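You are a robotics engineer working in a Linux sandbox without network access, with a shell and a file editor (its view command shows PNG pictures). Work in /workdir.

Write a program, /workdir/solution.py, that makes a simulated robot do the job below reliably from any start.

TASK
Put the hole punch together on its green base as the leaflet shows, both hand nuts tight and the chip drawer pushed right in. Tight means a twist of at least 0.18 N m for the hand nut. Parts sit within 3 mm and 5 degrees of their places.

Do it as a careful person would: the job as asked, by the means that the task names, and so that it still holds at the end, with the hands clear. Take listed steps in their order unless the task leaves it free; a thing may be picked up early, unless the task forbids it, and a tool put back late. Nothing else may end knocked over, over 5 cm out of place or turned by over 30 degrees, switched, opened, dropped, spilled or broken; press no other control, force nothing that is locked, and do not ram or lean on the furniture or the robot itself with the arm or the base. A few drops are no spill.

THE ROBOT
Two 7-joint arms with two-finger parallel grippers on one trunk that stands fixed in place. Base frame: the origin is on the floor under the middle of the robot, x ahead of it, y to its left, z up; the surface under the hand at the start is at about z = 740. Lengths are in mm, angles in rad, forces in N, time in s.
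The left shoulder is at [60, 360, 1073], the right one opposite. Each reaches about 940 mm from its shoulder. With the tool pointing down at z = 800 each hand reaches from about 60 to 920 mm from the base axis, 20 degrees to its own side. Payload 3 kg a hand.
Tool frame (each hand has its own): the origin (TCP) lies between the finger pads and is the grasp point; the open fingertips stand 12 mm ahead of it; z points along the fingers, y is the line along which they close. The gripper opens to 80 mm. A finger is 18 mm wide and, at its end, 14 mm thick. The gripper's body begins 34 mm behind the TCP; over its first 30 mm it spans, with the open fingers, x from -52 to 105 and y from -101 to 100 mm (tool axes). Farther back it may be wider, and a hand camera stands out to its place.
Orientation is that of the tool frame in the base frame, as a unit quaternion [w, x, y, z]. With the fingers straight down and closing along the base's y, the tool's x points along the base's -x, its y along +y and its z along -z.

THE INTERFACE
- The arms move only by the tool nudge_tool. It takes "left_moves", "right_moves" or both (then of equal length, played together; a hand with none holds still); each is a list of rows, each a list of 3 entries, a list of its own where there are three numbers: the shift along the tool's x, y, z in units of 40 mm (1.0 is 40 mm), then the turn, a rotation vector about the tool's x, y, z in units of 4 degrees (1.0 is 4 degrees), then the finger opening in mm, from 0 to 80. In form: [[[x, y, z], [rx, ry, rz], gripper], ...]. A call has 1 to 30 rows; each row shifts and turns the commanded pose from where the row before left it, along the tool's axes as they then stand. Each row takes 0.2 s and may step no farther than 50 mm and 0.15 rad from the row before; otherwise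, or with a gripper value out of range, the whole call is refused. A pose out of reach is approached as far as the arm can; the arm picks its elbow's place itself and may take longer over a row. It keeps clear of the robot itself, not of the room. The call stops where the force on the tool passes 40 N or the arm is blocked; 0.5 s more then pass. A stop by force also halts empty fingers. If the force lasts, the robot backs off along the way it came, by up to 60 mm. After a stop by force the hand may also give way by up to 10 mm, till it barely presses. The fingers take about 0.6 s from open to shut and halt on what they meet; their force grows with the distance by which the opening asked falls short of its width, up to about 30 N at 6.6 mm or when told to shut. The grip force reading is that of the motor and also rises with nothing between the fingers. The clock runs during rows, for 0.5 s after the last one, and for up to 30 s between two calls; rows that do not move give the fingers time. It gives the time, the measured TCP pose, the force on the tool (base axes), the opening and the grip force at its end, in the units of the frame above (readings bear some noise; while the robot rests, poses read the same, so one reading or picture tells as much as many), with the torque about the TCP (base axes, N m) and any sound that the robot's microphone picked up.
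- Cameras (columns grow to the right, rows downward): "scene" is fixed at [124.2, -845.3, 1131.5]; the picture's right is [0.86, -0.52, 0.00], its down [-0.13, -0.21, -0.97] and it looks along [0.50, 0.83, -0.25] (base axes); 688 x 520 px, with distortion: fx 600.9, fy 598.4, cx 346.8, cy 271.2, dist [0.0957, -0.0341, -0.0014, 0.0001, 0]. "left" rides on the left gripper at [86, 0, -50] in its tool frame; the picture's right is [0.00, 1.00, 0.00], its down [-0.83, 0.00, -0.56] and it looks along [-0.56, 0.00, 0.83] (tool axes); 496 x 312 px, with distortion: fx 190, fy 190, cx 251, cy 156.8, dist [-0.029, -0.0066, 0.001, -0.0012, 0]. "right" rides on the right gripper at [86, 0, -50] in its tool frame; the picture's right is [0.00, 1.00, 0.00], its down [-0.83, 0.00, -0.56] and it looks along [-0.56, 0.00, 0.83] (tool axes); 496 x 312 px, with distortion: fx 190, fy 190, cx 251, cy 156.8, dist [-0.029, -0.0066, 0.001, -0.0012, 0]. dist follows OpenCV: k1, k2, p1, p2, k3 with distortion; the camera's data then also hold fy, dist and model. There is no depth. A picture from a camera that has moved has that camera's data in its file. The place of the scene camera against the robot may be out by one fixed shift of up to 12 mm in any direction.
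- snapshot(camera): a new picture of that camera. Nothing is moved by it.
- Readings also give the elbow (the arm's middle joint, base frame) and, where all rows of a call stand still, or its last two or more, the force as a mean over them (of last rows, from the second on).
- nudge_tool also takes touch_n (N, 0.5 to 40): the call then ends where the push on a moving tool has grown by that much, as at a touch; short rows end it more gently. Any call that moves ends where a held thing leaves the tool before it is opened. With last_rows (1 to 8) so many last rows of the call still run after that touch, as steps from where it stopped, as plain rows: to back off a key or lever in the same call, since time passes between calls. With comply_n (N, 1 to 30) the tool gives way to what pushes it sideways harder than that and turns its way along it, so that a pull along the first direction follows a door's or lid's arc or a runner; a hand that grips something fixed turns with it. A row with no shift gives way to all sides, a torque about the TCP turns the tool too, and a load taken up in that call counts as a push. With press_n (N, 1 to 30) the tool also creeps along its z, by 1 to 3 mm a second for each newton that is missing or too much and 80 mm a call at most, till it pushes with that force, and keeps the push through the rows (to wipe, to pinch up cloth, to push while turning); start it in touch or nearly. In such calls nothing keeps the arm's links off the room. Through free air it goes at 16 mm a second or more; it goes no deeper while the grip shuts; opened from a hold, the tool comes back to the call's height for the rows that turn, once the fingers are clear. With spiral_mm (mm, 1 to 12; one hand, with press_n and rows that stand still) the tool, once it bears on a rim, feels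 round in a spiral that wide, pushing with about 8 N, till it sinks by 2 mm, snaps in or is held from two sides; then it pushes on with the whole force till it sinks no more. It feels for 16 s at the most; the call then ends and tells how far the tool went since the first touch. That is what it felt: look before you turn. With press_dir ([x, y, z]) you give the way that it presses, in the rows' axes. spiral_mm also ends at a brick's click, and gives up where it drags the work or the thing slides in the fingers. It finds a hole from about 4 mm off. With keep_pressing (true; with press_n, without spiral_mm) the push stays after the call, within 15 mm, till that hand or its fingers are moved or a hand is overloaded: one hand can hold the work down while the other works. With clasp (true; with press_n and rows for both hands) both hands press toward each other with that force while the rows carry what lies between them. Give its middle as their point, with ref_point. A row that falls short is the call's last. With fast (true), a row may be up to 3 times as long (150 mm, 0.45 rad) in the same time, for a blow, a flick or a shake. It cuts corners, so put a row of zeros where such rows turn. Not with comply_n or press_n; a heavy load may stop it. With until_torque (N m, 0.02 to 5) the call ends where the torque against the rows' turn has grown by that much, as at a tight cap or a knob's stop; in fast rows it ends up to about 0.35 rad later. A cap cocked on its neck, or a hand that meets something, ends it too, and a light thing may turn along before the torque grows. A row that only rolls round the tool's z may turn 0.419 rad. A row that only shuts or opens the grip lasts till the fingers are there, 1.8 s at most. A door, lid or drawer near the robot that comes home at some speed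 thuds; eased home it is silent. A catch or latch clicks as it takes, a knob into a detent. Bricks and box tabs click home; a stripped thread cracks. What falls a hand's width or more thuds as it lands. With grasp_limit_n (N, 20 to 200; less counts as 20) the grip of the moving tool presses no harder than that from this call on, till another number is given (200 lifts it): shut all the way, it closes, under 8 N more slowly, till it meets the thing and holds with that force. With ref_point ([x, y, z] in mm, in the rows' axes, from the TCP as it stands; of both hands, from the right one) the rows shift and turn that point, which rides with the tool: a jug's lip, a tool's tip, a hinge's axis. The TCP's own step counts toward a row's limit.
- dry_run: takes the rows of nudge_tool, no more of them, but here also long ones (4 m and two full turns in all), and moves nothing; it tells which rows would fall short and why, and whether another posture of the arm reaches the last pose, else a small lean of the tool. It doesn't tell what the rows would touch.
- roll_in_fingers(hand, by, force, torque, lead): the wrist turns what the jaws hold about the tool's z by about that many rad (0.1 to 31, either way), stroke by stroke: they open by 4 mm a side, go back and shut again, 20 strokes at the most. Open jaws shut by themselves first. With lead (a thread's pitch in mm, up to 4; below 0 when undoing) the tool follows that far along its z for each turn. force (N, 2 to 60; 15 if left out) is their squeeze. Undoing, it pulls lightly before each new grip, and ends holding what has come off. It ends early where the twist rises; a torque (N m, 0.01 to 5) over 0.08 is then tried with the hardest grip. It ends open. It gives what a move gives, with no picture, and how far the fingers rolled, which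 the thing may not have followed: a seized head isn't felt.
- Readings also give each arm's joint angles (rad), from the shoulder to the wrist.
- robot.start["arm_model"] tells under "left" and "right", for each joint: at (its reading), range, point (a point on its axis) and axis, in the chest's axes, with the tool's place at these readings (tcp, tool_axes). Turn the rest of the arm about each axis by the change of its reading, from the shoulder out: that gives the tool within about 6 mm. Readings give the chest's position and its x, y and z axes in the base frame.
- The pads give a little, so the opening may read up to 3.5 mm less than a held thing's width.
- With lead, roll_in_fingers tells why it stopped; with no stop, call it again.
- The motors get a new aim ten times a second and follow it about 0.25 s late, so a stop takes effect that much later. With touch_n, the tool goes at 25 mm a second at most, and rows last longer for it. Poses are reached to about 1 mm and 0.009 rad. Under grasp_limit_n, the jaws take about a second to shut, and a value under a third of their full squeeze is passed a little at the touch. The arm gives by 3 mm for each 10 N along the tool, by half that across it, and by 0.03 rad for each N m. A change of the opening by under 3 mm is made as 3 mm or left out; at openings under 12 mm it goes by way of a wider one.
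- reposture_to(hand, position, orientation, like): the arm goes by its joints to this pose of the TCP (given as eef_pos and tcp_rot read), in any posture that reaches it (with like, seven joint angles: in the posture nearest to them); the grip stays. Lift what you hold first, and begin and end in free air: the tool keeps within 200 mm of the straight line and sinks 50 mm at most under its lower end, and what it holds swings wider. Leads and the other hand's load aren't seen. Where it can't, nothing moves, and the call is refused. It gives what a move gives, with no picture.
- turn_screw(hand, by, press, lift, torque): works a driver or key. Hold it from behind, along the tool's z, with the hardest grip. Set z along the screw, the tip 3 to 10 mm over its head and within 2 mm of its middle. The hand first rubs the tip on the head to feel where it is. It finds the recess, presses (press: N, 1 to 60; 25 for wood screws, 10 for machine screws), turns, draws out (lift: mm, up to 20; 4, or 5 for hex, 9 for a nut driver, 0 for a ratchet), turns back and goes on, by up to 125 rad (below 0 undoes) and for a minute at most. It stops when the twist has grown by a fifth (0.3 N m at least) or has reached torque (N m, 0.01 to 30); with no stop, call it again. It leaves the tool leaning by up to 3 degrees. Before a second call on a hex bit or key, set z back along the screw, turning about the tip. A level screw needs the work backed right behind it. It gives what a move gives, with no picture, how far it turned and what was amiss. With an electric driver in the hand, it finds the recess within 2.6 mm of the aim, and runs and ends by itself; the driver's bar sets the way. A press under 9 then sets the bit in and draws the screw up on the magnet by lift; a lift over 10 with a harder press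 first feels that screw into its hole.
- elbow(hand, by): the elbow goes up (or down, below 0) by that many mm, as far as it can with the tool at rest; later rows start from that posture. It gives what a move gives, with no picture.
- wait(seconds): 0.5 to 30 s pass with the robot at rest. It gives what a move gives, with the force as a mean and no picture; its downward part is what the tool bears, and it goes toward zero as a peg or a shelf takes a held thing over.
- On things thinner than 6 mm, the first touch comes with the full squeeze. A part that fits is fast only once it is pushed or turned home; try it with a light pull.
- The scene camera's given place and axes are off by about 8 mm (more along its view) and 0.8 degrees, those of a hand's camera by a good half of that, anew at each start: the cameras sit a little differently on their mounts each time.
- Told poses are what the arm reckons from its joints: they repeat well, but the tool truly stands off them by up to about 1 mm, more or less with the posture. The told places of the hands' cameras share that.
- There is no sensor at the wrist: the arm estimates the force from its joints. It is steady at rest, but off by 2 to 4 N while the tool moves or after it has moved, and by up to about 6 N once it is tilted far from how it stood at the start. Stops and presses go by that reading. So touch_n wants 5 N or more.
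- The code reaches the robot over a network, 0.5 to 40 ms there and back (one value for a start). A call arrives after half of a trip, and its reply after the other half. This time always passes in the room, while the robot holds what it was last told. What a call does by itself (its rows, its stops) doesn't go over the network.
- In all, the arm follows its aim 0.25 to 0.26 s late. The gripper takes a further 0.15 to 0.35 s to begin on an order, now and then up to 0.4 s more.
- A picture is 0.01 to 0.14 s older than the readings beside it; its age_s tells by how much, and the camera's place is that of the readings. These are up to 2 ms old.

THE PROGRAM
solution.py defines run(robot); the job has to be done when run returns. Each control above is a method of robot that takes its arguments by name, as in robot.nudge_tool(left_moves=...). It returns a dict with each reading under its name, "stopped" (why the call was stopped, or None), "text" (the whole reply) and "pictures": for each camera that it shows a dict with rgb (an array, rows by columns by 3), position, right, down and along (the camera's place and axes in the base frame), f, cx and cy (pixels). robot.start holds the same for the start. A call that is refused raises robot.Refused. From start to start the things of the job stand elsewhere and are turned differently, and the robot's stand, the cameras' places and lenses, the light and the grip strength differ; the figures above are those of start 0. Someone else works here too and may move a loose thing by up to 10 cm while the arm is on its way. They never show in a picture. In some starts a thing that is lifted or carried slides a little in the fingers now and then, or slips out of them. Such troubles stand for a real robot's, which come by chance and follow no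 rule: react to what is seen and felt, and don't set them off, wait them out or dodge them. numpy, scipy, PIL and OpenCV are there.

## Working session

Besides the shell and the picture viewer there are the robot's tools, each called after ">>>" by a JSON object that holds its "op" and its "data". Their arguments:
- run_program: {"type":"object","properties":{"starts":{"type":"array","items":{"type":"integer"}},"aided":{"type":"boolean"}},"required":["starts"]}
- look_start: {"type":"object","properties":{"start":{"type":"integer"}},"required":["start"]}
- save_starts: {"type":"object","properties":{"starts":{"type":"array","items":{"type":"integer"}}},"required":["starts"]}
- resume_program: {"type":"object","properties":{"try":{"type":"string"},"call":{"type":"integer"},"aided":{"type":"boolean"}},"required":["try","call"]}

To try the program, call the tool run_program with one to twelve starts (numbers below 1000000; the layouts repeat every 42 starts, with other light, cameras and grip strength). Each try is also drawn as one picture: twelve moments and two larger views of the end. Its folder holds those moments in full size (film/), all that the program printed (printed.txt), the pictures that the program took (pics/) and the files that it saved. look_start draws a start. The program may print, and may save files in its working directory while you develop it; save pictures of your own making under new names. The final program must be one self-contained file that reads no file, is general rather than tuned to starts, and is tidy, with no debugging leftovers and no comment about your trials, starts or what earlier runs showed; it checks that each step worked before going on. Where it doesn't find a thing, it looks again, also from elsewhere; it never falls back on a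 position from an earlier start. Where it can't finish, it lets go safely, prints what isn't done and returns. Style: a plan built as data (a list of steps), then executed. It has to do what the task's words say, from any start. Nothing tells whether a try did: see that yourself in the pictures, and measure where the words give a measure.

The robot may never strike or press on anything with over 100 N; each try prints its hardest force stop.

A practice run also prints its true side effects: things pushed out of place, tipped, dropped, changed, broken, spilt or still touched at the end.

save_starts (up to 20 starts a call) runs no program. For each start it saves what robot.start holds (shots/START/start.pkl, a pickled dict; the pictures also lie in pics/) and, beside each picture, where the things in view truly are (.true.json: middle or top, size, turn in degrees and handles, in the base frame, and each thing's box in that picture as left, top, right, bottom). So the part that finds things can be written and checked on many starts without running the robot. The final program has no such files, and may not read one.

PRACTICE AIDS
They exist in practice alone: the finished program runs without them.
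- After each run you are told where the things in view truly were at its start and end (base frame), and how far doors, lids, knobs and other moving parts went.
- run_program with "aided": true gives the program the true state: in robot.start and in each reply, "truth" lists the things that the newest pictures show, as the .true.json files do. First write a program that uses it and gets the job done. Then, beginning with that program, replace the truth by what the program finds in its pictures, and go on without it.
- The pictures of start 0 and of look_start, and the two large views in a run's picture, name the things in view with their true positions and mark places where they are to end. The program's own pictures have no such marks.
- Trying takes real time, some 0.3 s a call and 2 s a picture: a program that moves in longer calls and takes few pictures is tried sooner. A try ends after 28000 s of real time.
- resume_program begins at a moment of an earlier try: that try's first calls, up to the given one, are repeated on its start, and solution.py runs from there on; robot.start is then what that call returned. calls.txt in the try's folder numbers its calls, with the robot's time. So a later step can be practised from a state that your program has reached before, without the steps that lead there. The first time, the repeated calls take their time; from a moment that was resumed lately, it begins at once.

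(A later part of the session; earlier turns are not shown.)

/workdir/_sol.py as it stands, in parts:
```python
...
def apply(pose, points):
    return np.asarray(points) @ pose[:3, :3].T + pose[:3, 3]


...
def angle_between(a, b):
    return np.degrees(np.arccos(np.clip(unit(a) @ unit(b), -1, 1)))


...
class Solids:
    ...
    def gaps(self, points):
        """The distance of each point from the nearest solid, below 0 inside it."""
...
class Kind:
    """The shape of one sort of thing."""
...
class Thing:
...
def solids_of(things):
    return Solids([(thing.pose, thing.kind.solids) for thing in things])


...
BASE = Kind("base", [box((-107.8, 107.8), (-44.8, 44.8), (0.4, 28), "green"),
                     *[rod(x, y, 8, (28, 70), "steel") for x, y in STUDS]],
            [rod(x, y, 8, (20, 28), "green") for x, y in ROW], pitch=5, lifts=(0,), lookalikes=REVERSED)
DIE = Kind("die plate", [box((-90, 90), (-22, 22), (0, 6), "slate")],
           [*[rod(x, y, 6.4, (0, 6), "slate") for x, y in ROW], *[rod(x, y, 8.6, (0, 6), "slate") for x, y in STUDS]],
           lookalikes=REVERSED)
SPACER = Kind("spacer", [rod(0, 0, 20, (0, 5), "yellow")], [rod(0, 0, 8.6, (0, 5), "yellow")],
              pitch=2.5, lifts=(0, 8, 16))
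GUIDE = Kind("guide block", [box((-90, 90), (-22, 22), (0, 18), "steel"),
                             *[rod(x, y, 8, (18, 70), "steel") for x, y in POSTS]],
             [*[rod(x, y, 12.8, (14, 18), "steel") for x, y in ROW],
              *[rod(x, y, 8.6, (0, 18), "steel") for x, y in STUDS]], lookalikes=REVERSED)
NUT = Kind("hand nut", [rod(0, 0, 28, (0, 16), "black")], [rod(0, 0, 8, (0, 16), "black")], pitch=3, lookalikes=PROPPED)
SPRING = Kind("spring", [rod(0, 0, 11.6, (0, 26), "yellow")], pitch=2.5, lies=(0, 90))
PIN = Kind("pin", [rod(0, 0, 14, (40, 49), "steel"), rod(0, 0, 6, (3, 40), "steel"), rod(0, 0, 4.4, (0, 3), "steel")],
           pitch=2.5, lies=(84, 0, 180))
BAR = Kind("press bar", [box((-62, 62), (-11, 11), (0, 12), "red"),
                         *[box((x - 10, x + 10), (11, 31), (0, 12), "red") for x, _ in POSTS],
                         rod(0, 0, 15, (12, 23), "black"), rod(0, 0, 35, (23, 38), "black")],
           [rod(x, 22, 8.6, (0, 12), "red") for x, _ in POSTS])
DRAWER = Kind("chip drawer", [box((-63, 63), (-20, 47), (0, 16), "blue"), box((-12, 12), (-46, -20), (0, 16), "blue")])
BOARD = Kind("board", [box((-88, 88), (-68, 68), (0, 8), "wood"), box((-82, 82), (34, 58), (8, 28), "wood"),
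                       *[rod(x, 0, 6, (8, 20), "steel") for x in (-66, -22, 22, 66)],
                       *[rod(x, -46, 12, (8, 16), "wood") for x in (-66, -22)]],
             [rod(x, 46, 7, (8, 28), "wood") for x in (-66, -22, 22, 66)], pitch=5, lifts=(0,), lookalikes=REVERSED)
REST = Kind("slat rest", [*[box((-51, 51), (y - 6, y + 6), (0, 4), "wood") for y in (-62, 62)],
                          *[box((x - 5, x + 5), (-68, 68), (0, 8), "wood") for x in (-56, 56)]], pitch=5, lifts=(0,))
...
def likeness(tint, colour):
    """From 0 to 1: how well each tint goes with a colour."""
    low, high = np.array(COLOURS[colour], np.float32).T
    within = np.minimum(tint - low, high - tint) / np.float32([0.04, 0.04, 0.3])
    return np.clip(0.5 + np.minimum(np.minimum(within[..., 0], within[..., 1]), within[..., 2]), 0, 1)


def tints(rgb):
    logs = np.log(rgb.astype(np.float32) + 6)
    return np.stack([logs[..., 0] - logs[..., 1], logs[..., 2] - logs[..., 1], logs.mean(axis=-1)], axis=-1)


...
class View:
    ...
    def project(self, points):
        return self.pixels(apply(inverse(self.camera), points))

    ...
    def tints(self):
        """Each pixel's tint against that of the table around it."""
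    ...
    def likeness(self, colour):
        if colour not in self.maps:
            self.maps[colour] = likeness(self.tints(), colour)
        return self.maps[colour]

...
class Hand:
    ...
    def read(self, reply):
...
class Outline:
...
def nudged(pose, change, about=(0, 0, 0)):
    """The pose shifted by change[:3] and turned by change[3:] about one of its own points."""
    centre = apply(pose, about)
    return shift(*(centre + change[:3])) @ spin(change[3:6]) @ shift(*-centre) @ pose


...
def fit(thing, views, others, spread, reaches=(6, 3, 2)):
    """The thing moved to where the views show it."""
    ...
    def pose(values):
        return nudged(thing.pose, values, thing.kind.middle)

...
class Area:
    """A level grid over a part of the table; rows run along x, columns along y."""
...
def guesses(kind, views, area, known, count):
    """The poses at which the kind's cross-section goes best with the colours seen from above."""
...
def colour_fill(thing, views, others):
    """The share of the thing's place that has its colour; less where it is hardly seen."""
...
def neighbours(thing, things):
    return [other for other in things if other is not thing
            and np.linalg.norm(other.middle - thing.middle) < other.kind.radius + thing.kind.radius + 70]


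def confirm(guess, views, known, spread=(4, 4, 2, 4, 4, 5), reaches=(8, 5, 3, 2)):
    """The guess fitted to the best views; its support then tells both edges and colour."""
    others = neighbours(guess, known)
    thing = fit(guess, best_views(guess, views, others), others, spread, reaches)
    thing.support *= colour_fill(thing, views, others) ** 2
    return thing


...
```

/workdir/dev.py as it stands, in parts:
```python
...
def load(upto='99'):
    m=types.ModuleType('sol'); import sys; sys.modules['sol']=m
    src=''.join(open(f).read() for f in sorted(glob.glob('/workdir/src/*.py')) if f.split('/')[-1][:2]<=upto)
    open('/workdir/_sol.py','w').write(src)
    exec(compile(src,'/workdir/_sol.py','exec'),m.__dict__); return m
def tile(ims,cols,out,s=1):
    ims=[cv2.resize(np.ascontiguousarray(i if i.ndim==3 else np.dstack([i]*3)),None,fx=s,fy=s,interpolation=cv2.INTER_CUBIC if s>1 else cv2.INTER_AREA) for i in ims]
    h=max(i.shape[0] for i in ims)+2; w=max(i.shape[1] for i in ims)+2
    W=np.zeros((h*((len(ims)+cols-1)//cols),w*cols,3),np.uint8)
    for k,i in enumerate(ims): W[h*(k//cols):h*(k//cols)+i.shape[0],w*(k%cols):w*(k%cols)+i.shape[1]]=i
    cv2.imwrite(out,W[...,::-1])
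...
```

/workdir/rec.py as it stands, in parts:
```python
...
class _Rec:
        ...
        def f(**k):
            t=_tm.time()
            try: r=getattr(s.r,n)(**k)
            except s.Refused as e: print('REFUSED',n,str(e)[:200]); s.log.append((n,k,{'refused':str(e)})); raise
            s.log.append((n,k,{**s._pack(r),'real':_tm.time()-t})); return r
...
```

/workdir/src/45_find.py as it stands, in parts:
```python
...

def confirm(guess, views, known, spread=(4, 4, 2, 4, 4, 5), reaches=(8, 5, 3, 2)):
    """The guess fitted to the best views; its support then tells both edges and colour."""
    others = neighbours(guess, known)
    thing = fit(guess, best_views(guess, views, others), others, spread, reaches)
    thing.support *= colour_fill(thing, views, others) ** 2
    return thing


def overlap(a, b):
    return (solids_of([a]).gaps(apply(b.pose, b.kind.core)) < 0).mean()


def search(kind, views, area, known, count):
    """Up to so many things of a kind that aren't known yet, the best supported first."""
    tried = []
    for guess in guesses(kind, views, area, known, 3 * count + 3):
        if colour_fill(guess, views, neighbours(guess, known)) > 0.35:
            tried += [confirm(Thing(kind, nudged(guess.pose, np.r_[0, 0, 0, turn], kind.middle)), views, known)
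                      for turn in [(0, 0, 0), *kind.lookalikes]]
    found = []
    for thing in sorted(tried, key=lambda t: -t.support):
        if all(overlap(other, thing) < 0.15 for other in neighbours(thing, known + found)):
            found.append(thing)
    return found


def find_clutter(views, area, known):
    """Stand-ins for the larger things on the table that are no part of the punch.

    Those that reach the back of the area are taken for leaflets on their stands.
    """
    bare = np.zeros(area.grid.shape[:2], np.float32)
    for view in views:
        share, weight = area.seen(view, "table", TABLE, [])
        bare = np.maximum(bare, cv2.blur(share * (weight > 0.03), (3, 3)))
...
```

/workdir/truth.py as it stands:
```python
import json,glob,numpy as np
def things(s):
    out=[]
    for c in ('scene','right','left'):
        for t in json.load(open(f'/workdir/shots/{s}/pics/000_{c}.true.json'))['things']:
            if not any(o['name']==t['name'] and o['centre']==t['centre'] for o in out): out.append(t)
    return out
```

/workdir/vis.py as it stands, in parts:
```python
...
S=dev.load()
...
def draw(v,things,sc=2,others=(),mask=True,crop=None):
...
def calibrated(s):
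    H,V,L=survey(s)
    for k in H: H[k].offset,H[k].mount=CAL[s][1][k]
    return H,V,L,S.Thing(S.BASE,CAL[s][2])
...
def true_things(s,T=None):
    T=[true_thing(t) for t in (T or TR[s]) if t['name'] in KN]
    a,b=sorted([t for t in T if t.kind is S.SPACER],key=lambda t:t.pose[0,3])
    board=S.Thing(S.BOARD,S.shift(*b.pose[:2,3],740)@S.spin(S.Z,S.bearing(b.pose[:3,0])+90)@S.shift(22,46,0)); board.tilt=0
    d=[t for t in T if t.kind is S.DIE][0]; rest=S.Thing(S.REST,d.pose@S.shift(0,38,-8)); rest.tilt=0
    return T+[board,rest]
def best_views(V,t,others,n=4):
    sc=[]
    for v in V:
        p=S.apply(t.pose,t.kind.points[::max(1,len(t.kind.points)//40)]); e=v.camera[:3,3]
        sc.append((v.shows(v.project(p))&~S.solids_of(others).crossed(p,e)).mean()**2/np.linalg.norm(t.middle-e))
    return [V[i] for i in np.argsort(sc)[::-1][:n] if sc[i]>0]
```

```bash
cd /workdir; cat det.py vis.py dev.py rec.py
```

```text
from vis import *
globals().update({k:v for k,v in S.__dict__.items() if k[0]!='_'})
def err(f,T):
    c=[t for t in T if t.kind is f.kind]; t=min(c,key=lambda t:np.linalg.norm(t.middle-f.middle))
    d=np.linalg.norm(t.middle-f.middle); a=angle_between(t.pose[:3,2],f.pose[:3,2])
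    if f.kind in(SPRING,NUT,SPACER,PIN): a=min(a,180-a)
    if t.tilt<60: a=abs(min(angle_between(Z,f.pose[:3,2]),180)-t.tilt)
    if not f.kind.round: m=2 if f.kind is REST else 1; a=max(a,abs(wrapped(m*(bearing(t.pose[:3,0])-bearing(f.pose[:3,0]))))/m)
    return d,a
def one(s):
    H,V,L,b=calibrated(s); T=true_things(s); known=[b]; c=b.pose[:3,3]; area=Area(c-[330,570,0],c+[300,560,0]); out=[]; t0=time.time()
    for k,n in ((BOARD,1),(DIE,1),(GUIDE,1),(REST,1),(BAR,1),(DRAWER,1),(NUT,2),(SPACER,2),(SPRING,4),(PIN,4)):
        if k is NUT: known+=find_clutter(V,area,known)
        F=search(k,V,area,known,n); known+=F[:n]
        out.append((k.name,n,[(f.support,*err(f,T),f.pose) for f in F]))
    pickle.dump([(t.kind.name,t.pose,t.kind.solids if t.kind.name in('leaflet','clutter') else None) for t in known],open(f'scenes/{s}.pkl','wb'))
    return s,out,time.time()-t0
if __name__=='__main__':
    from multiprocessing import Pool
    cv2.setNumThreads(1)
    ss=[int(a) for a in sys.argv[1:]] or range(42)
    R=Pool(2).map(one,ss,1); pickle.dump(R,open('det.pkl','wb')); print('time',np.mean([r[2] for r in R]))
    for i in range(10):
        good=[];bad=[];msg=[]
        for s,out,_ in R:
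            name,n,F=out[i]
            for j,f in enumerate(F):
                ok=f[1]<4.5 and f[2]<(30 if i==9 else 10)
                (good if ok else bad).append(f[:3])
                if j<n and not ok: msg.append('%d(%.2f %.0fmm %.0fdeg)'%(s,*f[:3]))
            if len(F)<n: msg.append('%d:only %d'%(s,len(F)))
        g=np.array(good+[(1,0,0)]); print(name,'good',len(g),'sup',np.percentile(g[:,0],[0,5,50]),'err',g[:,1:].mean(0),'false',np.sort([b[0] for b in bad if b[1]>10])[::-1][:4],*msg[:14])
import dev,glob,numpy as np,cv2,pickle,time,sys
from truth import things
S=dev.load()
class R: pass
def survey(s,d=None):
    L=dev.readlog(d or glob.glob(f'runs/*_start{4200+s}')[0]); r=R(); r.start=L[0][2]
    H={k:S.Hand(r,k) for k in S.SIDES}; V=[]
    for c,p,rep in dev.pics(L):
        V.append(S.View(p,H[c]))
    for k,h in H.items():
        h.table_tint=S.commonest(np.concatenate([S.tints(v.rgb[:200:4,::4]).reshape(-1,3) for v in V if v.hand is h]),[.02,.02,.3])
    return H,V,L
def draw(v,things,sc=2,others=(),mask=True,crop=None):
    im=cv2.resize(np.clip(v.rgb*(170/np.exp(v.hand.table_tint[2])),0,255).astype(np.uint8),None,fx=sc,fy=sc,interpolation=cv2.INTER_CUBIC)
    if mask:
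        for c in cv2.findContours(cv2.resize((v.open_pixels()>.5).astype(np.uint8),None,fx=sc,fy=sc,interpolation=0),1,1)[0]: cv2.drawContours(im,[c],0,(0,255,255),1)
    A=[]
    for t in things:
        o=S.Outline(v,t.kind,t.pose,S.solids_of([x for x in [*things,*others] if x is not t]),2)
        if not len(o.points): continue
        g,w=o.pull(np.zeros(len(o.points)),.6); A.append(o.anchors)
        for a,ww in zip(o.anchors,w):
            x,y=np.round((a+.5)*sc-.5).astype(int); im[max(y-1,0):y+1,max(x-1,0):x+1]=(0,255,0) if ww>.25 else (255,0,255)
    if crop:
        c=(v.project(things[0].middle)*sc).astype(int); im=cv2.getRectSubPix(im,(crop,crop),(float(c[0]),float(c[1])))
    return im
CAL=pickle.load(open('/workdir/cal4.pkl','rb'))
def calibrated(s):
    H,V,L=survey(s)
    for k in H: H[k].offset,H[k].mount=CAL[s][1][k]
    return H,V,L,S.Thing(S.BASE,CAL[s][2])
def truths(L,s=None):
    out=[]
    for t in [t for n,k,r in L for t in r.get('truth',[])]+(things(s) if s is not None else []):
        if not any(o['name']==t['name'] and np.linalg.norm(np.subtract(o['centre'],t['centre']))<4 for o in out): out.append(t)
    return out
TR=pickle.load(open('/workdir/truth.pkl','rb'))
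KN={'die plate':S.DIE,'guide block':S.GUIDE,'brass spacer':S.SPACER,'return spring':S.SPRING,'punch pin':S.PIN,'press bar':S.BAR,'chip drawer':S.DRAWER,'hand nut':S.NUT}
def true_thing(t):
    k=KN[t['name']]; R=S.spin(S.Z,t['yaw'])
    if t['tilt']>60: R=R@S.spin(S.X,t['tilt'])
    th=S.Thing(k,S.shift(*t['centre'])@R@S.shift(*-k.middle)); th.tilt=t['tilt']; return th
def true_things(s,T=None):
    T=[true_thing(t) for t in (T or TR[s]) if t['name'] in KN]
    a,b=sorted([t for t in T if t.kind is S.SPACER],key=lambda t:t.pose[0,3])
    board=S.Thing(S.BOARD,S.shift(*b.pose[:2,3],740)@S.spin(S.Z,S.bearing(b.pose[:3,0])+90)@S.shift(22,46,0)); board.tilt=0
    d=[t for t in T if t.kind is S.DIE][0]; rest=S.Thing(S.REST,d.pose@S.shift(0,38,-8)); rest.tilt=0
    return T+[board,rest]
def best_views(V,t,others,n=4):
    sc=[]
    for v in V:
        p=S.apply(t.pose,t.kind.points[::max(1,len(t.kind.points)//40)]); e=v.camera[:3,3]
        sc.append((v.shows(v.project(p))&~S.solids_of(others).crossed(p,e)).mean()**2/np.linalg.norm(t.middle-e))
    return [V[i] for i in np.argsort(sc)[::-1][:n] if sc[i]>0]
import glob,pickle,numpy as np,cv2,time,types
np.set_printoptions(precision=2,suppress=True,linewidth=220)
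def load(upto='99'):
    m=types.ModuleType('sol'); import sys; sys.modules['sol']=m
    src=''.join(open(f).read() for f in sorted(glob.glob('/workdir/src/*.py')) if f.split('/')[-1][:2]<=upto)
    open('/workdir/_sol.py','w').write(src)
    exec(compile(src,'/workdir/_sol.py','exec'),m.__dict__); return m
def tile(ims,cols,out,s=1):
    ims=[cv2.resize(np.ascontiguousarray(i if i.ndim==3 else np.dstack([i]*3)),None,fx=s,fy=s,interpolation=cv2.INTER_CUBIC if s>1 else cv2.INTER_AREA) for i in ims]
    h=max(i.shape[0] for i in ims)+2; w=max(i.shape[1] for i in ims)+2
    W=np.zeros((h*((len(ims)+cols-1)//cols),w*cols,3),np.uint8)
    for k,i in enumerate(ims): W[h*(k//cols):h*(k//cols)+i.shape[0],w*(k%cols):w*(k%cols)+i.shape[1]]=i
    cv2.imwrite(out,W[...,::-1])
def readlog(d):
    L=pickle.load(open(d+'/log.pkl','rb'))
    for n,k,r in L:
        for p in r.get('pictures',{}).values(): p['rgb']=cv2.imdecode(p['rgb'],1)
    return L
def pics(L): return [(k['camera'],r['pictures'][k['camera']],r) for n,k,r in L if n=='snapshot']


import pickle as _pk, time as _tm
class _Rec:
    def __init__(s,r): s.r=r; s.start=r.start; s.Refused=r.Refused; s.log=[('start',{},s._pack(r.start))]; s.t=_tm.time()
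    def _pack(s,r):
        r={k:v for k,v in r.items() if k!='text' or 'time' not in r}
        if 'pictures' in r: r['pictures']={c:{**p,'rgb':cv2.imencode('.png',p['rgb'])[1]} for c,p in r['pictures'].items()}
        return r
    def __getattr__(s,n):
        def f(**k):
            t=_tm.time()
            try: r=getattr(s.r,n)(**k)
            except s.Refused as e: print('REFUSED',n,str(e)[:200]); s.log.append((n,k,{'refused':str(e)})); raise
            s.log.append((n,k,{**s._pack(r),'real':_tm.time()-t})); return r
        return f
_run=run
def run(robot):
    r=_Rec(robot)
    try: _run(r)
    finally: _pk.dump(r.log,open('log.pkl','wb')); print('real %.0f s, in calls %.0f s'%(_tm.time()-r.t,sum(l[2].get('real',0) for l in r.log)))
```

View /workdir/start0/pics/000_scene.png

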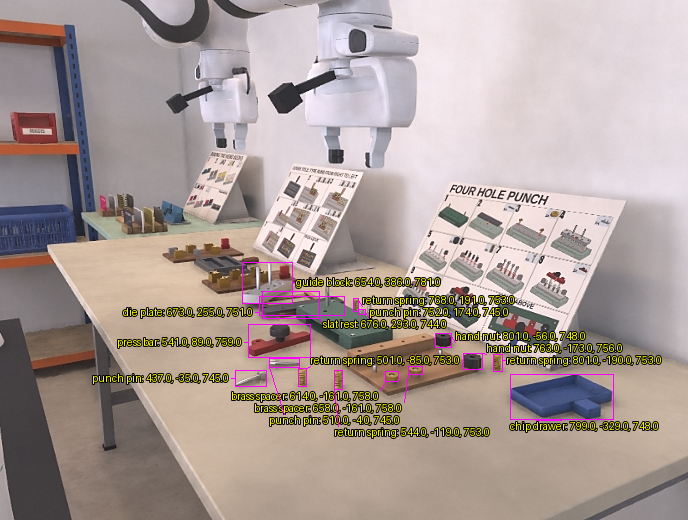

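```bash
cd /workdir; ls; cat xlib.py | head -80; grep -l until_torque *.py
```

```text
_sol.py
ba.py
ba0.pkl
ba1.pkl
ba2.py
c1.py
cal.pkl
cal2.pkl
cal3.pkl
cal4.pkl
col.py
colours.pkl
crop.py
det.pkl
det.py
det.txt
dev.py
dims.py
e1.py
e10.py
e11.py
e12.py
e13.py
e14.py
e2.py
e3.py
e4.py
e5.py
e6.py
e7.py
e8.py
e9.py
mont.py
orth.py
pics
rec.py
runs
scenes
shots
solution.py
src
start0
t.py
t2.py
truth.pkl
truth.py
v
vis.py
xlib.py
import numpy as np, pickle, time
from scipy.spatial.transform import Rotation as Ro
np.set_printoptions(precision=2,suppress=True,linewidth=200)
def qR(q): return Ro.from_quat([q[1],q[2],q[3],q[0]]).as_matrix()
DOWN=np.diag([-1.,1,-1])
def Rz(d): return Ro.from_euler('z',d,degrees=True).as_matrix()
def Ry(d): return Ro.from_euler('y',d,degrees=True).as_matrix()
def Rx(d): return Ro.from_euler('x',d,degrees=True).as_matrix()
class X:
    def __init__(s,robot):
        s.r=robot; s.last=robot.start; s.n=0; s.log=[]; s.g={'left':80,'right':80}
    def pose(s,h): return np.array(s.last[h+'_eef_pos']),qR(s.last[h+'_tcp_rot'])
    def rows(s,h,p,R,g,mm=45,rad=.14):
        p0,R0=s.pose(h); w=Ro.from_matrix(R0.T@R).as_rotvec()
        n=int(max(1,np.ceil(np.linalg.norm(p-p0)/mm),np.ceil(np.linalg.norm(w)/rad)))
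        out=[];Rc=R0
        for i in range(n):
            out.append([list(Rc.T@(p-p0)/n/40),list(np.degrees(w/n)/4),g]); Rc=Rc@Ro.from_rotvec(w/n).as_matrix()
        return out
    def move(s,h,p,R=None,g=None,mm=45,rad=.14,still=0,**k):
        p=np.array(p,float)
        if R is None: R=s.pose(h)[1]
        if g is not None: s.g[h]=g
        rows=s.rows(h,p,R,s.g[h],mm,rad)+[[[0,0,0],[0,0,0],s.g[h]]]*still
        t=time.time()
        for i in range(0,len(rows),30):
            s.last=s.r.nudge_tool(**{h+'_moves':rows[i:i+30]},**k)
            if s.last['stopped']: break
        q,Q=s.pose(h)
        if np.linalg.norm(q-p)>2 or s.last["stopped"]: print(h,"to",p,"err",q-p,np.degrees(Ro.from_matrix(Q@R.T).as_rotvec()),'F',s.last[h+'_wrist_force'],'w',s.last[h+'_width'],'t',s.last['time'],'real %.1f'%(time.time()-t),s.last['stopped'],list(s.last.get('pictures',{})))
        return s.last
    def snap(s,c,name=''):
        r=s.r.snapshot(camera=c)
        p=dict(r['pictures'][c]); p['cam']=c; p['name']=name
        p['read']={k:v for k,v in {**s.last,**r}.items() if k not in('pictures','text')}
        s.log.append(p); pickle.dump(s.log,open('log.pkl','wb')); return r
    def look(s,h,target,dist,yaw=0,tilt=0,name=''):
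        R=Rz(yaw)@Ry(-tilt)@DOWN
        c=np.array(target)-dist*(R@np.array([-.563,0,.826]))
        s.move(h,c-R@np.array([86,0,-50]),R,still=1); s.snap(h,name)
CAMR=np.array([[0,-.8264,-.5631],[1,0,0],[0,-.5631,.8264]])
def cpose(x,h):
    p=x.r.snapshot(camera=h)['pictures'][h]; C=np.c_[p['right'],p['down'],p['along']]
    R=C@CAMR.T; u,_,v=np.linalg.svd(R); R=u@v
    return p['position']-R@[86,0,-50],R
def step(x,h,d,w=(0,0,0),n=1,still=0,g=None,**k):
    if g is not None: x.g[h]=g
    R=x.pose(h)[1]
    x.last=x.r.nudge_tool(**{h+'_moves':[[list(R.T@d/40/n),list(R.T@np.array(w)/4/n),x.g[h]]]*n+[[[0,0,0],[0,0,0],x.g[h]]]*still},**k)
    l=x.last; print('  step',np.array(d),'->',l[h+'_eef_pos'],'F',l[h+'_wrist_force'],'T',l[h+'_ft_torque'],'w',l[h+'_width'],l[h+'_grip_force'],str(l['stopped'])[:30],extra(l))
    return l
def extra(l): return [s for s in l['text'].split('\n') if not s.startswith(('left','right','chest','time','stop'))]
def fine(x,h,p,R,tol=.25):
    for i in range(6):
        q,Q=cpose(x,h); e=p-q; w=np.degrees(Ro.from_matrix(R@Q.T).as_rotvec())
        if np.linalg.norm(e[:2])<tol and abs(e[2])<.8 and abs(w).max()<.2: break
        up=np.array([0,0,4.]); g=x.g[h]
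        x.last=x.r.nudge_tool(**{h+'_moves':[[list(Q.T@(e+up)/40),list(Q.T@w/4),g],[list(Q.T@-up/40),[0,0,0],g],[[0,0,0],[0,0,0],g]]})
    print('  fine',i,e,w)
def grip(x,h,g,**k): return step(x,h,[0,0,0],g=g,**k)
def tr(x,c,*names,zmin=770):
    for t in x.snap(c)['truth']:
        if t["name"].startswith(names) and t["centre"][2]>zmin: print('  TRUE',t['name'],t['centre'],t['yaw'],t['tilt'],t['foot_top_z'])
def pick(x,h,p,R,op,hover=880):
    p=np.array(p,float)
    x.move(h,[*x.pose(h)[0][:2],hover]); x.move(h,[*p[:2],hover],R,g=op); x.move(h,p+[0,0,25],R,still=1); fine(x,h,p+[0,0,25],R,.4); x.snap(h)
    step(x,h,[0,0,-25],n=3,touch_n=8); grip(x,h,0); x.snap(h); step(x,h,[0,0,20],n=2); x.move(h,[*p[:2],hover],R,still=2); x.snap(h)
e7.py
e8.py
```

```bash
cd /workdir; for i in $(seq 1 56); do if pgrep -f det.py >/dev/null; then sleep 10; else break; fi; done; ls scenes | wc -l; cat det.txt
```

```text
42
time 16.91902338323139
board good 43 sup [0.22 0.25 0.29] err [1.06 0.7 ] false [0.09 0.08 0.08 0.08]
die plate good 43 sup [0.3  0.33 0.38] err [0.7  0.45] false [0.04 0.03 0.03 0.03]
guide block good 43 sup [0.23 0.25 0.31] err [0.92 0.83] false [0.09 0.09 0.09 0.09]
slat rest good 43 sup [0.24 0.26 0.31] err [1.18 0.69] false [0.17 0.16 0.16 0.16]
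press bar good 43 sup [0.22 0.23 0.29] err [0.73 0.77] false [0.01 0.01]
chip drawer good 43 sup [0.44 0.47 0.53] err [0.91 1.44] false []
hand nut good 84 sup [0.17 0.22 0.35] err [0.8  2.74] false [0.09 0.07 0.05 0.05] 18(0.18 2mm 12deg)
spacer good 85 sup [0.16 0.19 0.25] err [0.95 1.84] false [0.07 0.07 0.07 0.07]
spring good 169 sup [0.2  0.37 0.53] err [1.02 1.93] false [0.05]
pin good 161 sup [0.15 0.2  0.3 ] err [1.18 3.23] false [0.22 0.21 0.19 0.18] 3(0.01 430mm 83deg) 4(0.02 453mm 10deg) 9:only 3 18(0.17 386mm 48deg) 19(0.05 32mm 83deg) 35(0.19 179mm 13deg) 36(0.22 183mm 69deg) 37(0.21 273mm 26deg)
```

```bash
cd /workdir; export OMP_NUM_THREADS=1 OPENBLAS_NUM_THREADS=1; cat e8.py | head -40; cat > t.py <<'E'
from vis import *
globals().update({k:v for k,v in S.__dict__.items() if k[0]!='_'})
R=pickle.load(open('det.pkl','rb'))
KIND={k.name:k for k in (BASE,BOARD,DIE,GUIDE,REST,BAR,DRAWER,NUT,SPACER,SPRING,PIN)}
def scene(s): return [Thing(KIND.get(n) or Kind(n,so,pitch=30),p) for n,p,so in pickle.load(open(f'scenes/{s}.pkl','rb'))]
ims=[]
for s in (3,4,9,18,19,35,36,37):
    H,V,L,b=calibrated(s); T=true_things(s); K=scene(s); F=R[s][1][9][2]
    print(s,[(round(f[0],2),round(f[1])) for f in F])
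    P=[Thing(PIN,f[3]) for f in F]
    bad=[p for p,f in zip(P[:4],F) if f[1]>4.5 and f[0]>.1]
    miss=[t for t in T if t.kind is PIN and min(np.linalg.norm(t.middle-p.middle) for p in P)>4.5]
    for t in bad+miss:
        O=[k for k in K if k.kind is not PIN]
        print('  ', 'bad' if t in bad else 'miss',t.middle-b.pose[:3,3])
        vs=S.best_views(t,V,O,2)
        for v in (vs*2)[:2]:
            im=draw(v,[t],3,O,crop=200); cv2.putText(im,'%d %s'%(s,'bad' if t in bad else 'miss'),(2,14),0,.5,(255,0,0)); ims.append(im)
dev.tile(ims,6,'v/a.png')
E
python t.py
```

```text
def run(robot):
    x=X(robot); h='right'; x.g[h]=0
    def call(rows,**k):
        x.last=l=x.r.nudge_tool(**{h+'_moves':rows},**k); R=x.pose(h)[1]
        return '%s yaw %.1f F%s Tz %.2f w%.1f %s'%(l[h+'_eef_pos'],np.degrees(np.arctan2(-R[1,0],-R[0,0])),l[h+'_wrist_force'],l[h+'_ft_torque'][2],l[h+'_width'],str(l['stopped'])[:120]+str(extra(l)))
    grip(x,h,38); step(x,h,[0,0,-6]); grip(x,h,0)
    for k in range(2):
        for i in range(10):
            print(call([[[0,0,0],[0,0,1],0]]*2+[[[0,0,0],[0,0,0],0]]*2))
            if abs(x.last[h+'_ft_torque'][2])>.6: break
        else:
            tr(x,h,'hand nut');grip(x,h,38);call([[[0,0,0],[0,0,-90/16],38]]*4);grip(x,h,0); continue
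        break
    tr(x,h,'hand nut')
    print(call([[[0,0,0],[0,0,0],38]])); print(call([[[0,0,0],[0,0,-1],38]]*5));grip(x,h,0)
    print(call([[[0,0,0],[0,0,.5],0]]*10,until_torque=.3));tr(x,h,'hand nut')
    grip(x,h,38); x.move(h,[692,21,890])
3 [(np.float64(0.3), 2), (np.float64(0.23), 1), (np.float64(0.22), 2), (np.float64(0.01), 430), (np.float64(0.01), 425)]
   miss [ -40.45 -212.51   13.  ]
4 [(np.float64(0.3), 4), (np.float64(0.25), 0), (np.float64(0.18), 1), (np.float64(0.02), 453), (np.float64(0.01), 172), (np.float64(0.01), 182)]
   miss [-49.1   95.07  24.  ]
9 [(np.float64(0.32), 2), (np.float64(0.29), 3), (np.float64(0.27), 1)]
   miss [-242.15 -202.82    5.  ]
18 [(np.float64(0.34), 1), (np.float64(0.32), 1), (np.float64(0.27), 2), (np.float64(0.17), 386), (np.float64(0.01), 656)]
   bad [196.92 226.76   8.88]
   miss [ -90.24 -329.82    9.  ]
19 [(np.float64(0.33), 2), (np.float64(0.32), 1), (np.float64(0.28), 1), (np.float64(0.05), 32), (np.float64(0.01), 35), (np.float64(0.01), 509), (np.float64(0.01), 514)]
   miss [-98.38 -28.7    5.  ]
35 [(np.float64(0.33), 1), (np.float64(0.19), 179), (np.float64(0.18), 1), (np.float64(0.15), 2), (np.float64(0.14), 207), (np.float64(0.05), 31), (np.float64(0.04), 34), (np.float64(0.01), 365), (np.float64(0.01), 371)]
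   bad [ 179.9  -268.64    9.56]
   miss [-139.42   74.72    5.  ]
36 [(np.float64(0.37), 1), (np.float64(0.3), 1), (np.float64(0.27), 1), (np.float64(0.22), 183), (np.float64(0.01), 326)]
   bad [ 188.99 -276.51    8.23]
   miss [  27.32 -190.79   13.  ]
37 [(np.float64(0.26), 1), (np.float64(0.26), 2), (np.float64(0.21), 273), (np.float64(0.16), 1), (np.float64(0.15), 270), (np.float64(0.14), 270), (np.float64(0.12), 5), (np.float64(0.02), 30), (np.float64(0.02), 34), (np.float64(0.0), 282)]
   bad [184.01 119.96   8.37]
   miss [ -10.07 -388.53    5.  ]
```

View /workdir/v/a.png

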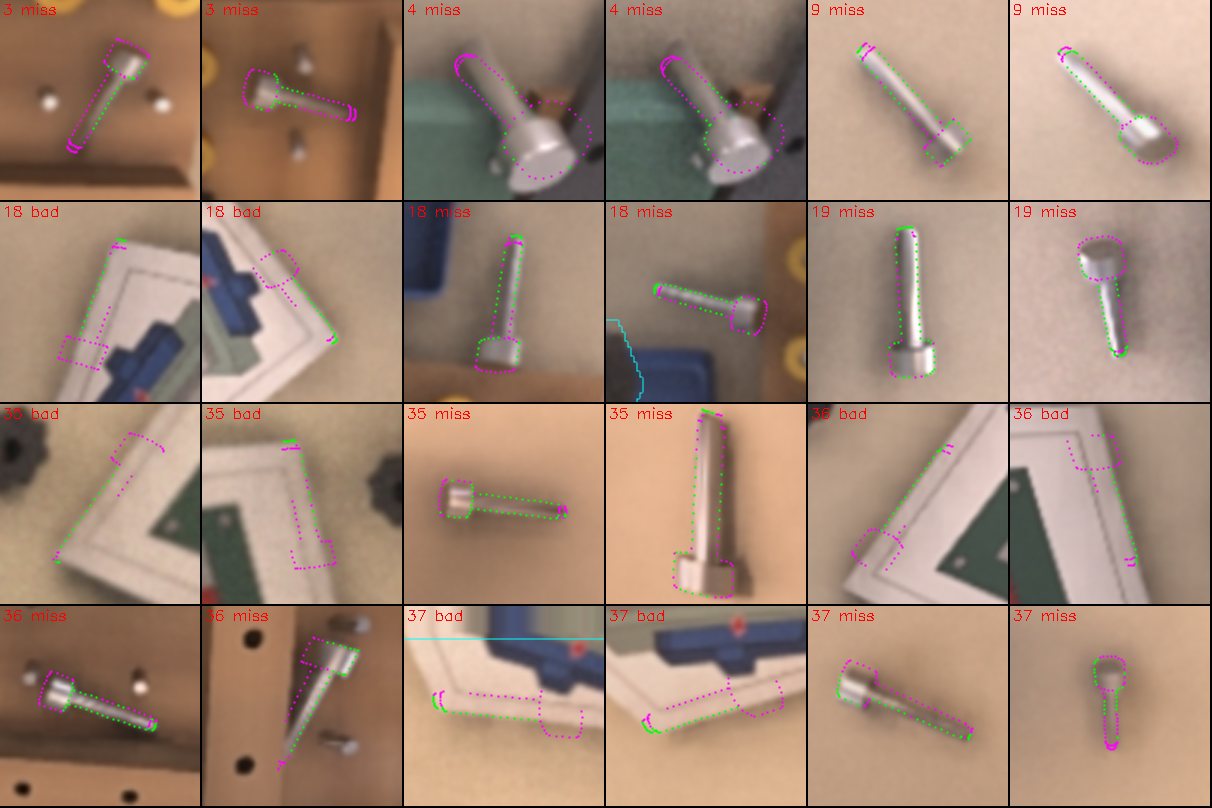

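```bash
cd /workdir; export OMP_NUM_THREADS=1 OPENBLAS_NUM_THREADS=1; cat >> vis.py <<'E'
KIND={k.name:k for k in (S.BASE,S.BOARD,S.DIE,S.GUIDE,S.REST,S.BAR,S.DRAWER,S.NUT,S.SPACER,S.SPRING,S.PIN)}
def scene(s): return [S.Thing(KIND.get(n) or S.Kind(n,so,pitch=30),p) for n,p,so in pickle.load(open(f'/workdir/scenes/{s}.pkl','rb'))]
E
cat > t.py <<'E'
from vis import *
globals().update({k:v for k,v in S.__dict__.items() if k[0]!='_'})
R=pickle.load(open('det.pkl','rb'))
ims=[]
def shiny(v):
    bg=cv2.medianBlur(np.uint8(v.rgb),31)
    d=tints(v.rgb)-tints(cv2.GaussianBlur(np.float32(bg),None,1.5))
    a=cv2.GaussianBlur(d[...,1]-d[...,0],None,.7)
    return np.clip(a/.1,0,1),np.clip(np.abs(d[...,2])/.35,0,1)
for s in (3,9,18,19,35,36,37,10):
    H,V,L,b=calibrated(s); T=true_things(s); K=scene(s); F=R[s][1][9][2]
    P=[Thing(PIN,f[3]) for f in F[:3]]
    miss=[t for t in T if t.kind is PIN and min(np.linalg.norm(t.middle-p.middle) for p in P)>4.5]
    for t in miss[-1:]:
        O=[k for k in K if k.kind is not PIN]
        vs=S.best_views(t,V,O,2)
        for v in (vs*2)[:2]:
            c=tuple(map(float,v.project(t.middle)))
            for m in (v.rgb*(170/np.exp(v.hand.table_tint[2])),v.likeness('steel')*255,*[x*255 for x in shiny(v)]):
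                ims.append(cv2.getRectSubPix(np.uint8(m.clip(0,255)),(70,60),c))
dev.tile(ims,8,'v/a.png',2)
E
python t.py
```

```text
(no output)
```

View /workdir/v/a.png

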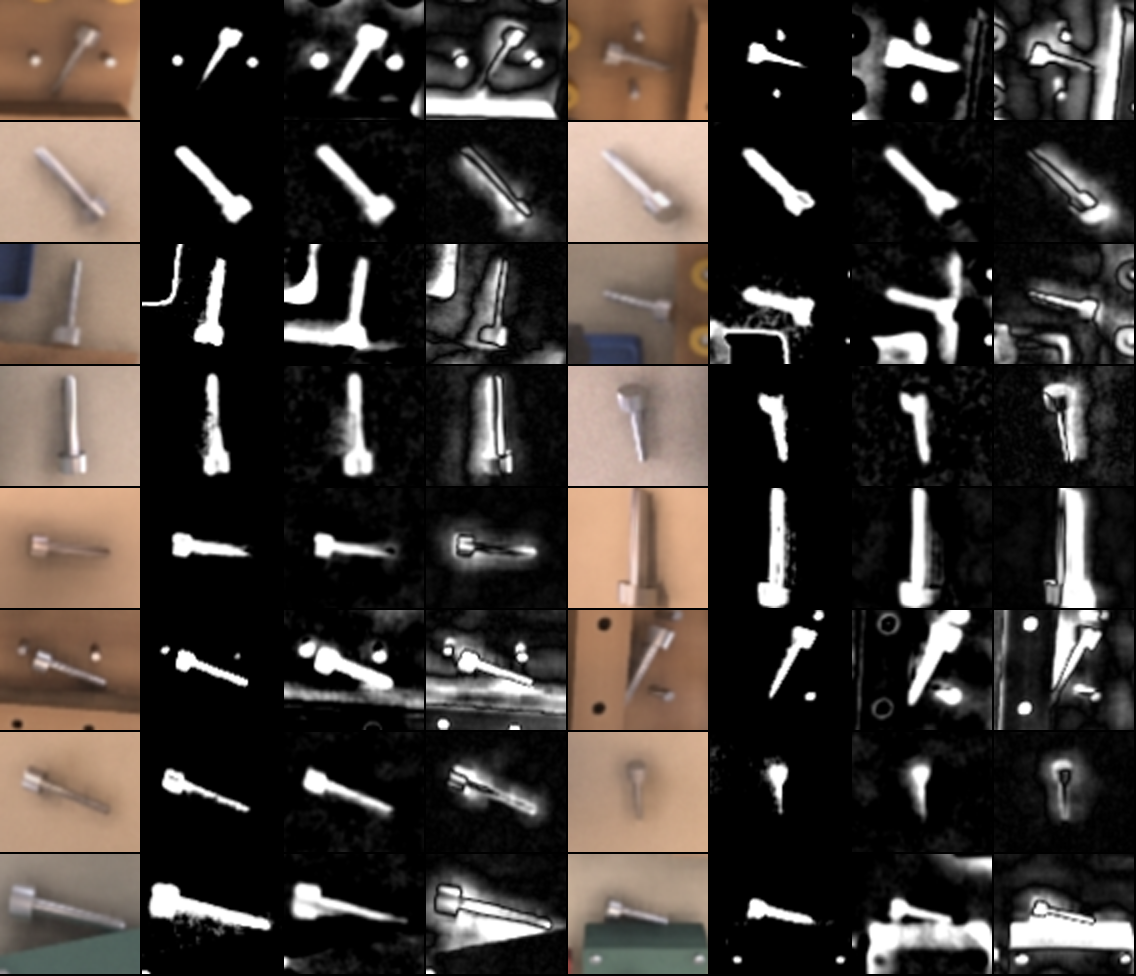

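```bash
cd /workdir; export OMP_NUM_THREADS=1 OPENBLAS_NUM_THREADS=1; cat > t.py <<'E'
from vis import *
globals().update({k:v for k,v in S.__dict__.items() if k[0]!='_'})
R=pickle.load(open('det.pkl','rb'))
for s in (3,4,9,18,19,36):
    H,V,L,b=calibrated(s); T=true_things(s); K=scene(s); F=R[s][1][9][2]
    P=[Thing(PIN,f[3]) for f in F[:3]]
    t=[t for t in T if t.kind is PIN and min(np.linalg.norm(t.middle-p.middle) for p in P)>4.5][-1]
    O=[k for k in K if k.kind is not PIN]; c=b.pose[:3,3]; area=Area(c-[330,570,0],c+[300,560,0])
    G=guesses(PIN,V,area,O,200); print(s,len(G),t.middle,t.tilt)
    for i,g in enumerate(G):
        if np.linalg.norm(g.middle-t.middle)<25:
            f=confirm(g,V,O); print('   ',i,g.middle-t.middle,round(angle_between(g.pose[:3,2],t.pose[:3,2])),'fill %.2f'%colour_fill(g,V,neighbours(g,O)),'-> %.2f'%f.support,f.middle-t.middle)
E
python t.py
```

```text
3 200 [ 589. -112.  753.] 84
    47 [0.45 2.51 0.34] 1 fill 0.65 -> 0.09 [-1.55  1.45  0.63]
    51 [ -7.55 -13.49  19.5 ] 96 fill 0.43 -> 0.02 [ -7.63 -17.15  20.7 ]
4 200 [681.  45. 764.] 13
    25 [ 5.1  -1.07  0.5 ] 0 fill 0.75 -> 0.17 [ 0.68  0.35 -0.79]
    115 [ 5.1  -1.07  8.5 ] 0 fill 0.68 -> 0.12 [2.49 0.38 8.44]
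9 200 [ 438. -154.  745.] 84
    15 [-1.85 -3.18  0.34] 2 fill 0.78 -> 0.21 [ 0.42 -1.06  0.26]
    59 [ 0.15 -3.18  8.34] 10 fill 0.55 -> 0.21 [ 0.55 -0.99  0.43]
18 200 [ 489. -280.  749.] 75
    25 [-1.76 -4.18 -3.66] 10 fill 0.72 -> 0.25 [-0.45 -0.34  0.21]
    45 [-1.76 -2.18  4.34] 10 fill 0.73 -> 0.25 [-0.44 -0.33  0.31]
    47 [ -3.76 -16.18  15.5 ] 105 fill 0.52 -> 0.03 [ -6.34 -12.5   17.87]
    118 [ 2.24 15.82 15.5 ] 105 fill 0.56 -> 0.03 [ 0.71 17.89 21.33]
19 200 [582.  21. 745.] 84
    16 [-1.62 -1.3   0.34] 3 fill 0.81 -> 0.25 [ 0.36 -0.74  0.61]
    55 [ 2.38 -1.3   8.34] 9 fill 0.52 -> 0.25 [ 0.38 -0.77  0.66]
36 200 [ 708. -141.  753.] 84
    21 [ 0.68 -1.21  0.34] 6 fill 0.69 -> 0.22 [-0.05 -0.08  0.2 ]
```

```bash
cd /workdir; export OMP_NUM_THREADS=1 OPENBLAS_NUM_THREADS=1; python - <<'E'
import re
p='src/45_find.py'; s=open(p).read()
a=s.index('def confirm('); b=s.index('def find_clutter')
s=s[:a]+'''def confirm(guess, views, known, spread=(4, 4, 2, 4, 4, 5), reaches=(8, 5, 3, 2)):
    """The guess fitted to the best views; its support then tells both edges and colour."""
    others = neighbours(guess, known)
    thing = fit(guess, best_views(guess, views, others), others, spread, reaches)
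    thing.support *= colour_fill(thing, views, others) ** 2
    if thing.kind is PIN:
        paper = solids_of([other for other in others if other.kind.name == "leaflet"])
        thing.support *= 1 - 0.8 * (paper.gaps(apply(thing.pose, PIN.core)) < 9).mean()
    return thing


def clashes(thing, things, share=0.15):
    return (solids_of(neighbours(thing, things)).gaps(apply(thing.pose, thing.kind.core)) < 0).mean() > share


def search(kind, views, area, known, count):
    """Up to so many things of a kind that aren't known yet, the best supported first."""
    found = []
    for guess in guesses(kind, views, area, known, 25 * count if kind is PIN else 3 * count + 5):
        sure = [thing for thing in found if thing.support > 0.25]
        if len(sure) < count and not clashes(guess, known + sure, 0.3) \\
                and colour_fill(guess, views, neighbours(guess, known + sure)) > (0.5 if kind is PIN else 0.35):
            tried = found + [confirm(Thing(kind, nudged(guess.pose, np.r_[0, 0, 0, turn], kind.middle)), views, known)
                             for turn in [(0, 0, 0), *kind.lookalikes]]
            found = []
            for thing in sorted(tried, key=lambda t: -t.support):
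                if thing.support > 0.05 and not clashes(thing, known + found):
                    found.append(thing)
    return found[:count]


'''+s[b:]
open(p,'w').write(s)
E
sed -i 's/known+=F\[:n\]/known+=F/' det.py; nohup python det.py > det.txt 2>&1 &
cat e7.py | head -30
```

```text
def strokes(x,h,n,first=90):
    def call(rows,**k):
        x.last=l=x.r.nudge_tool(**{h+'_moves':rows},**k); R=x.pose(h)[1]
        return '%s yaw %.1f F%s Tz %.2f w%.1f %s'%(l[h+'_eef_pos'],np.degrees(np.arctan2(-R[1,0],-R[0,0])),l[h+'_wrist_force'],l[h+'_ft_torque'][2],l[h+'_width'],str(l['stopped'])[:90]+str(extra(l)))
    for i in range(n):
        a=first if i==0 else 90
        s=call([[[0,0,a/360*1.25/40/12],[0,0,a/48],0]]*12,until_torque=.3); print(i,s)
        if x.last['stopped']: break
        call([[[0,0,0],[0,0,0],38]]); call([[[0,0,0],[0,0,-90/16],38]]*4); call([[[0,0,0],[0,0,0],0]])
        if i%4==0: tr(x,h,'hand nut','guide')
    for i in range(5): print(call([[[0,0,0],[0,0,.5],0]]+[[[0,0,0],[0,0,0],0]]*2))
    tr(x,h,'hand nut','guide')
def run(robot):
    x=X(robot); h='right'; x.g[h]=0
    strokes(x,h,24,75)
```

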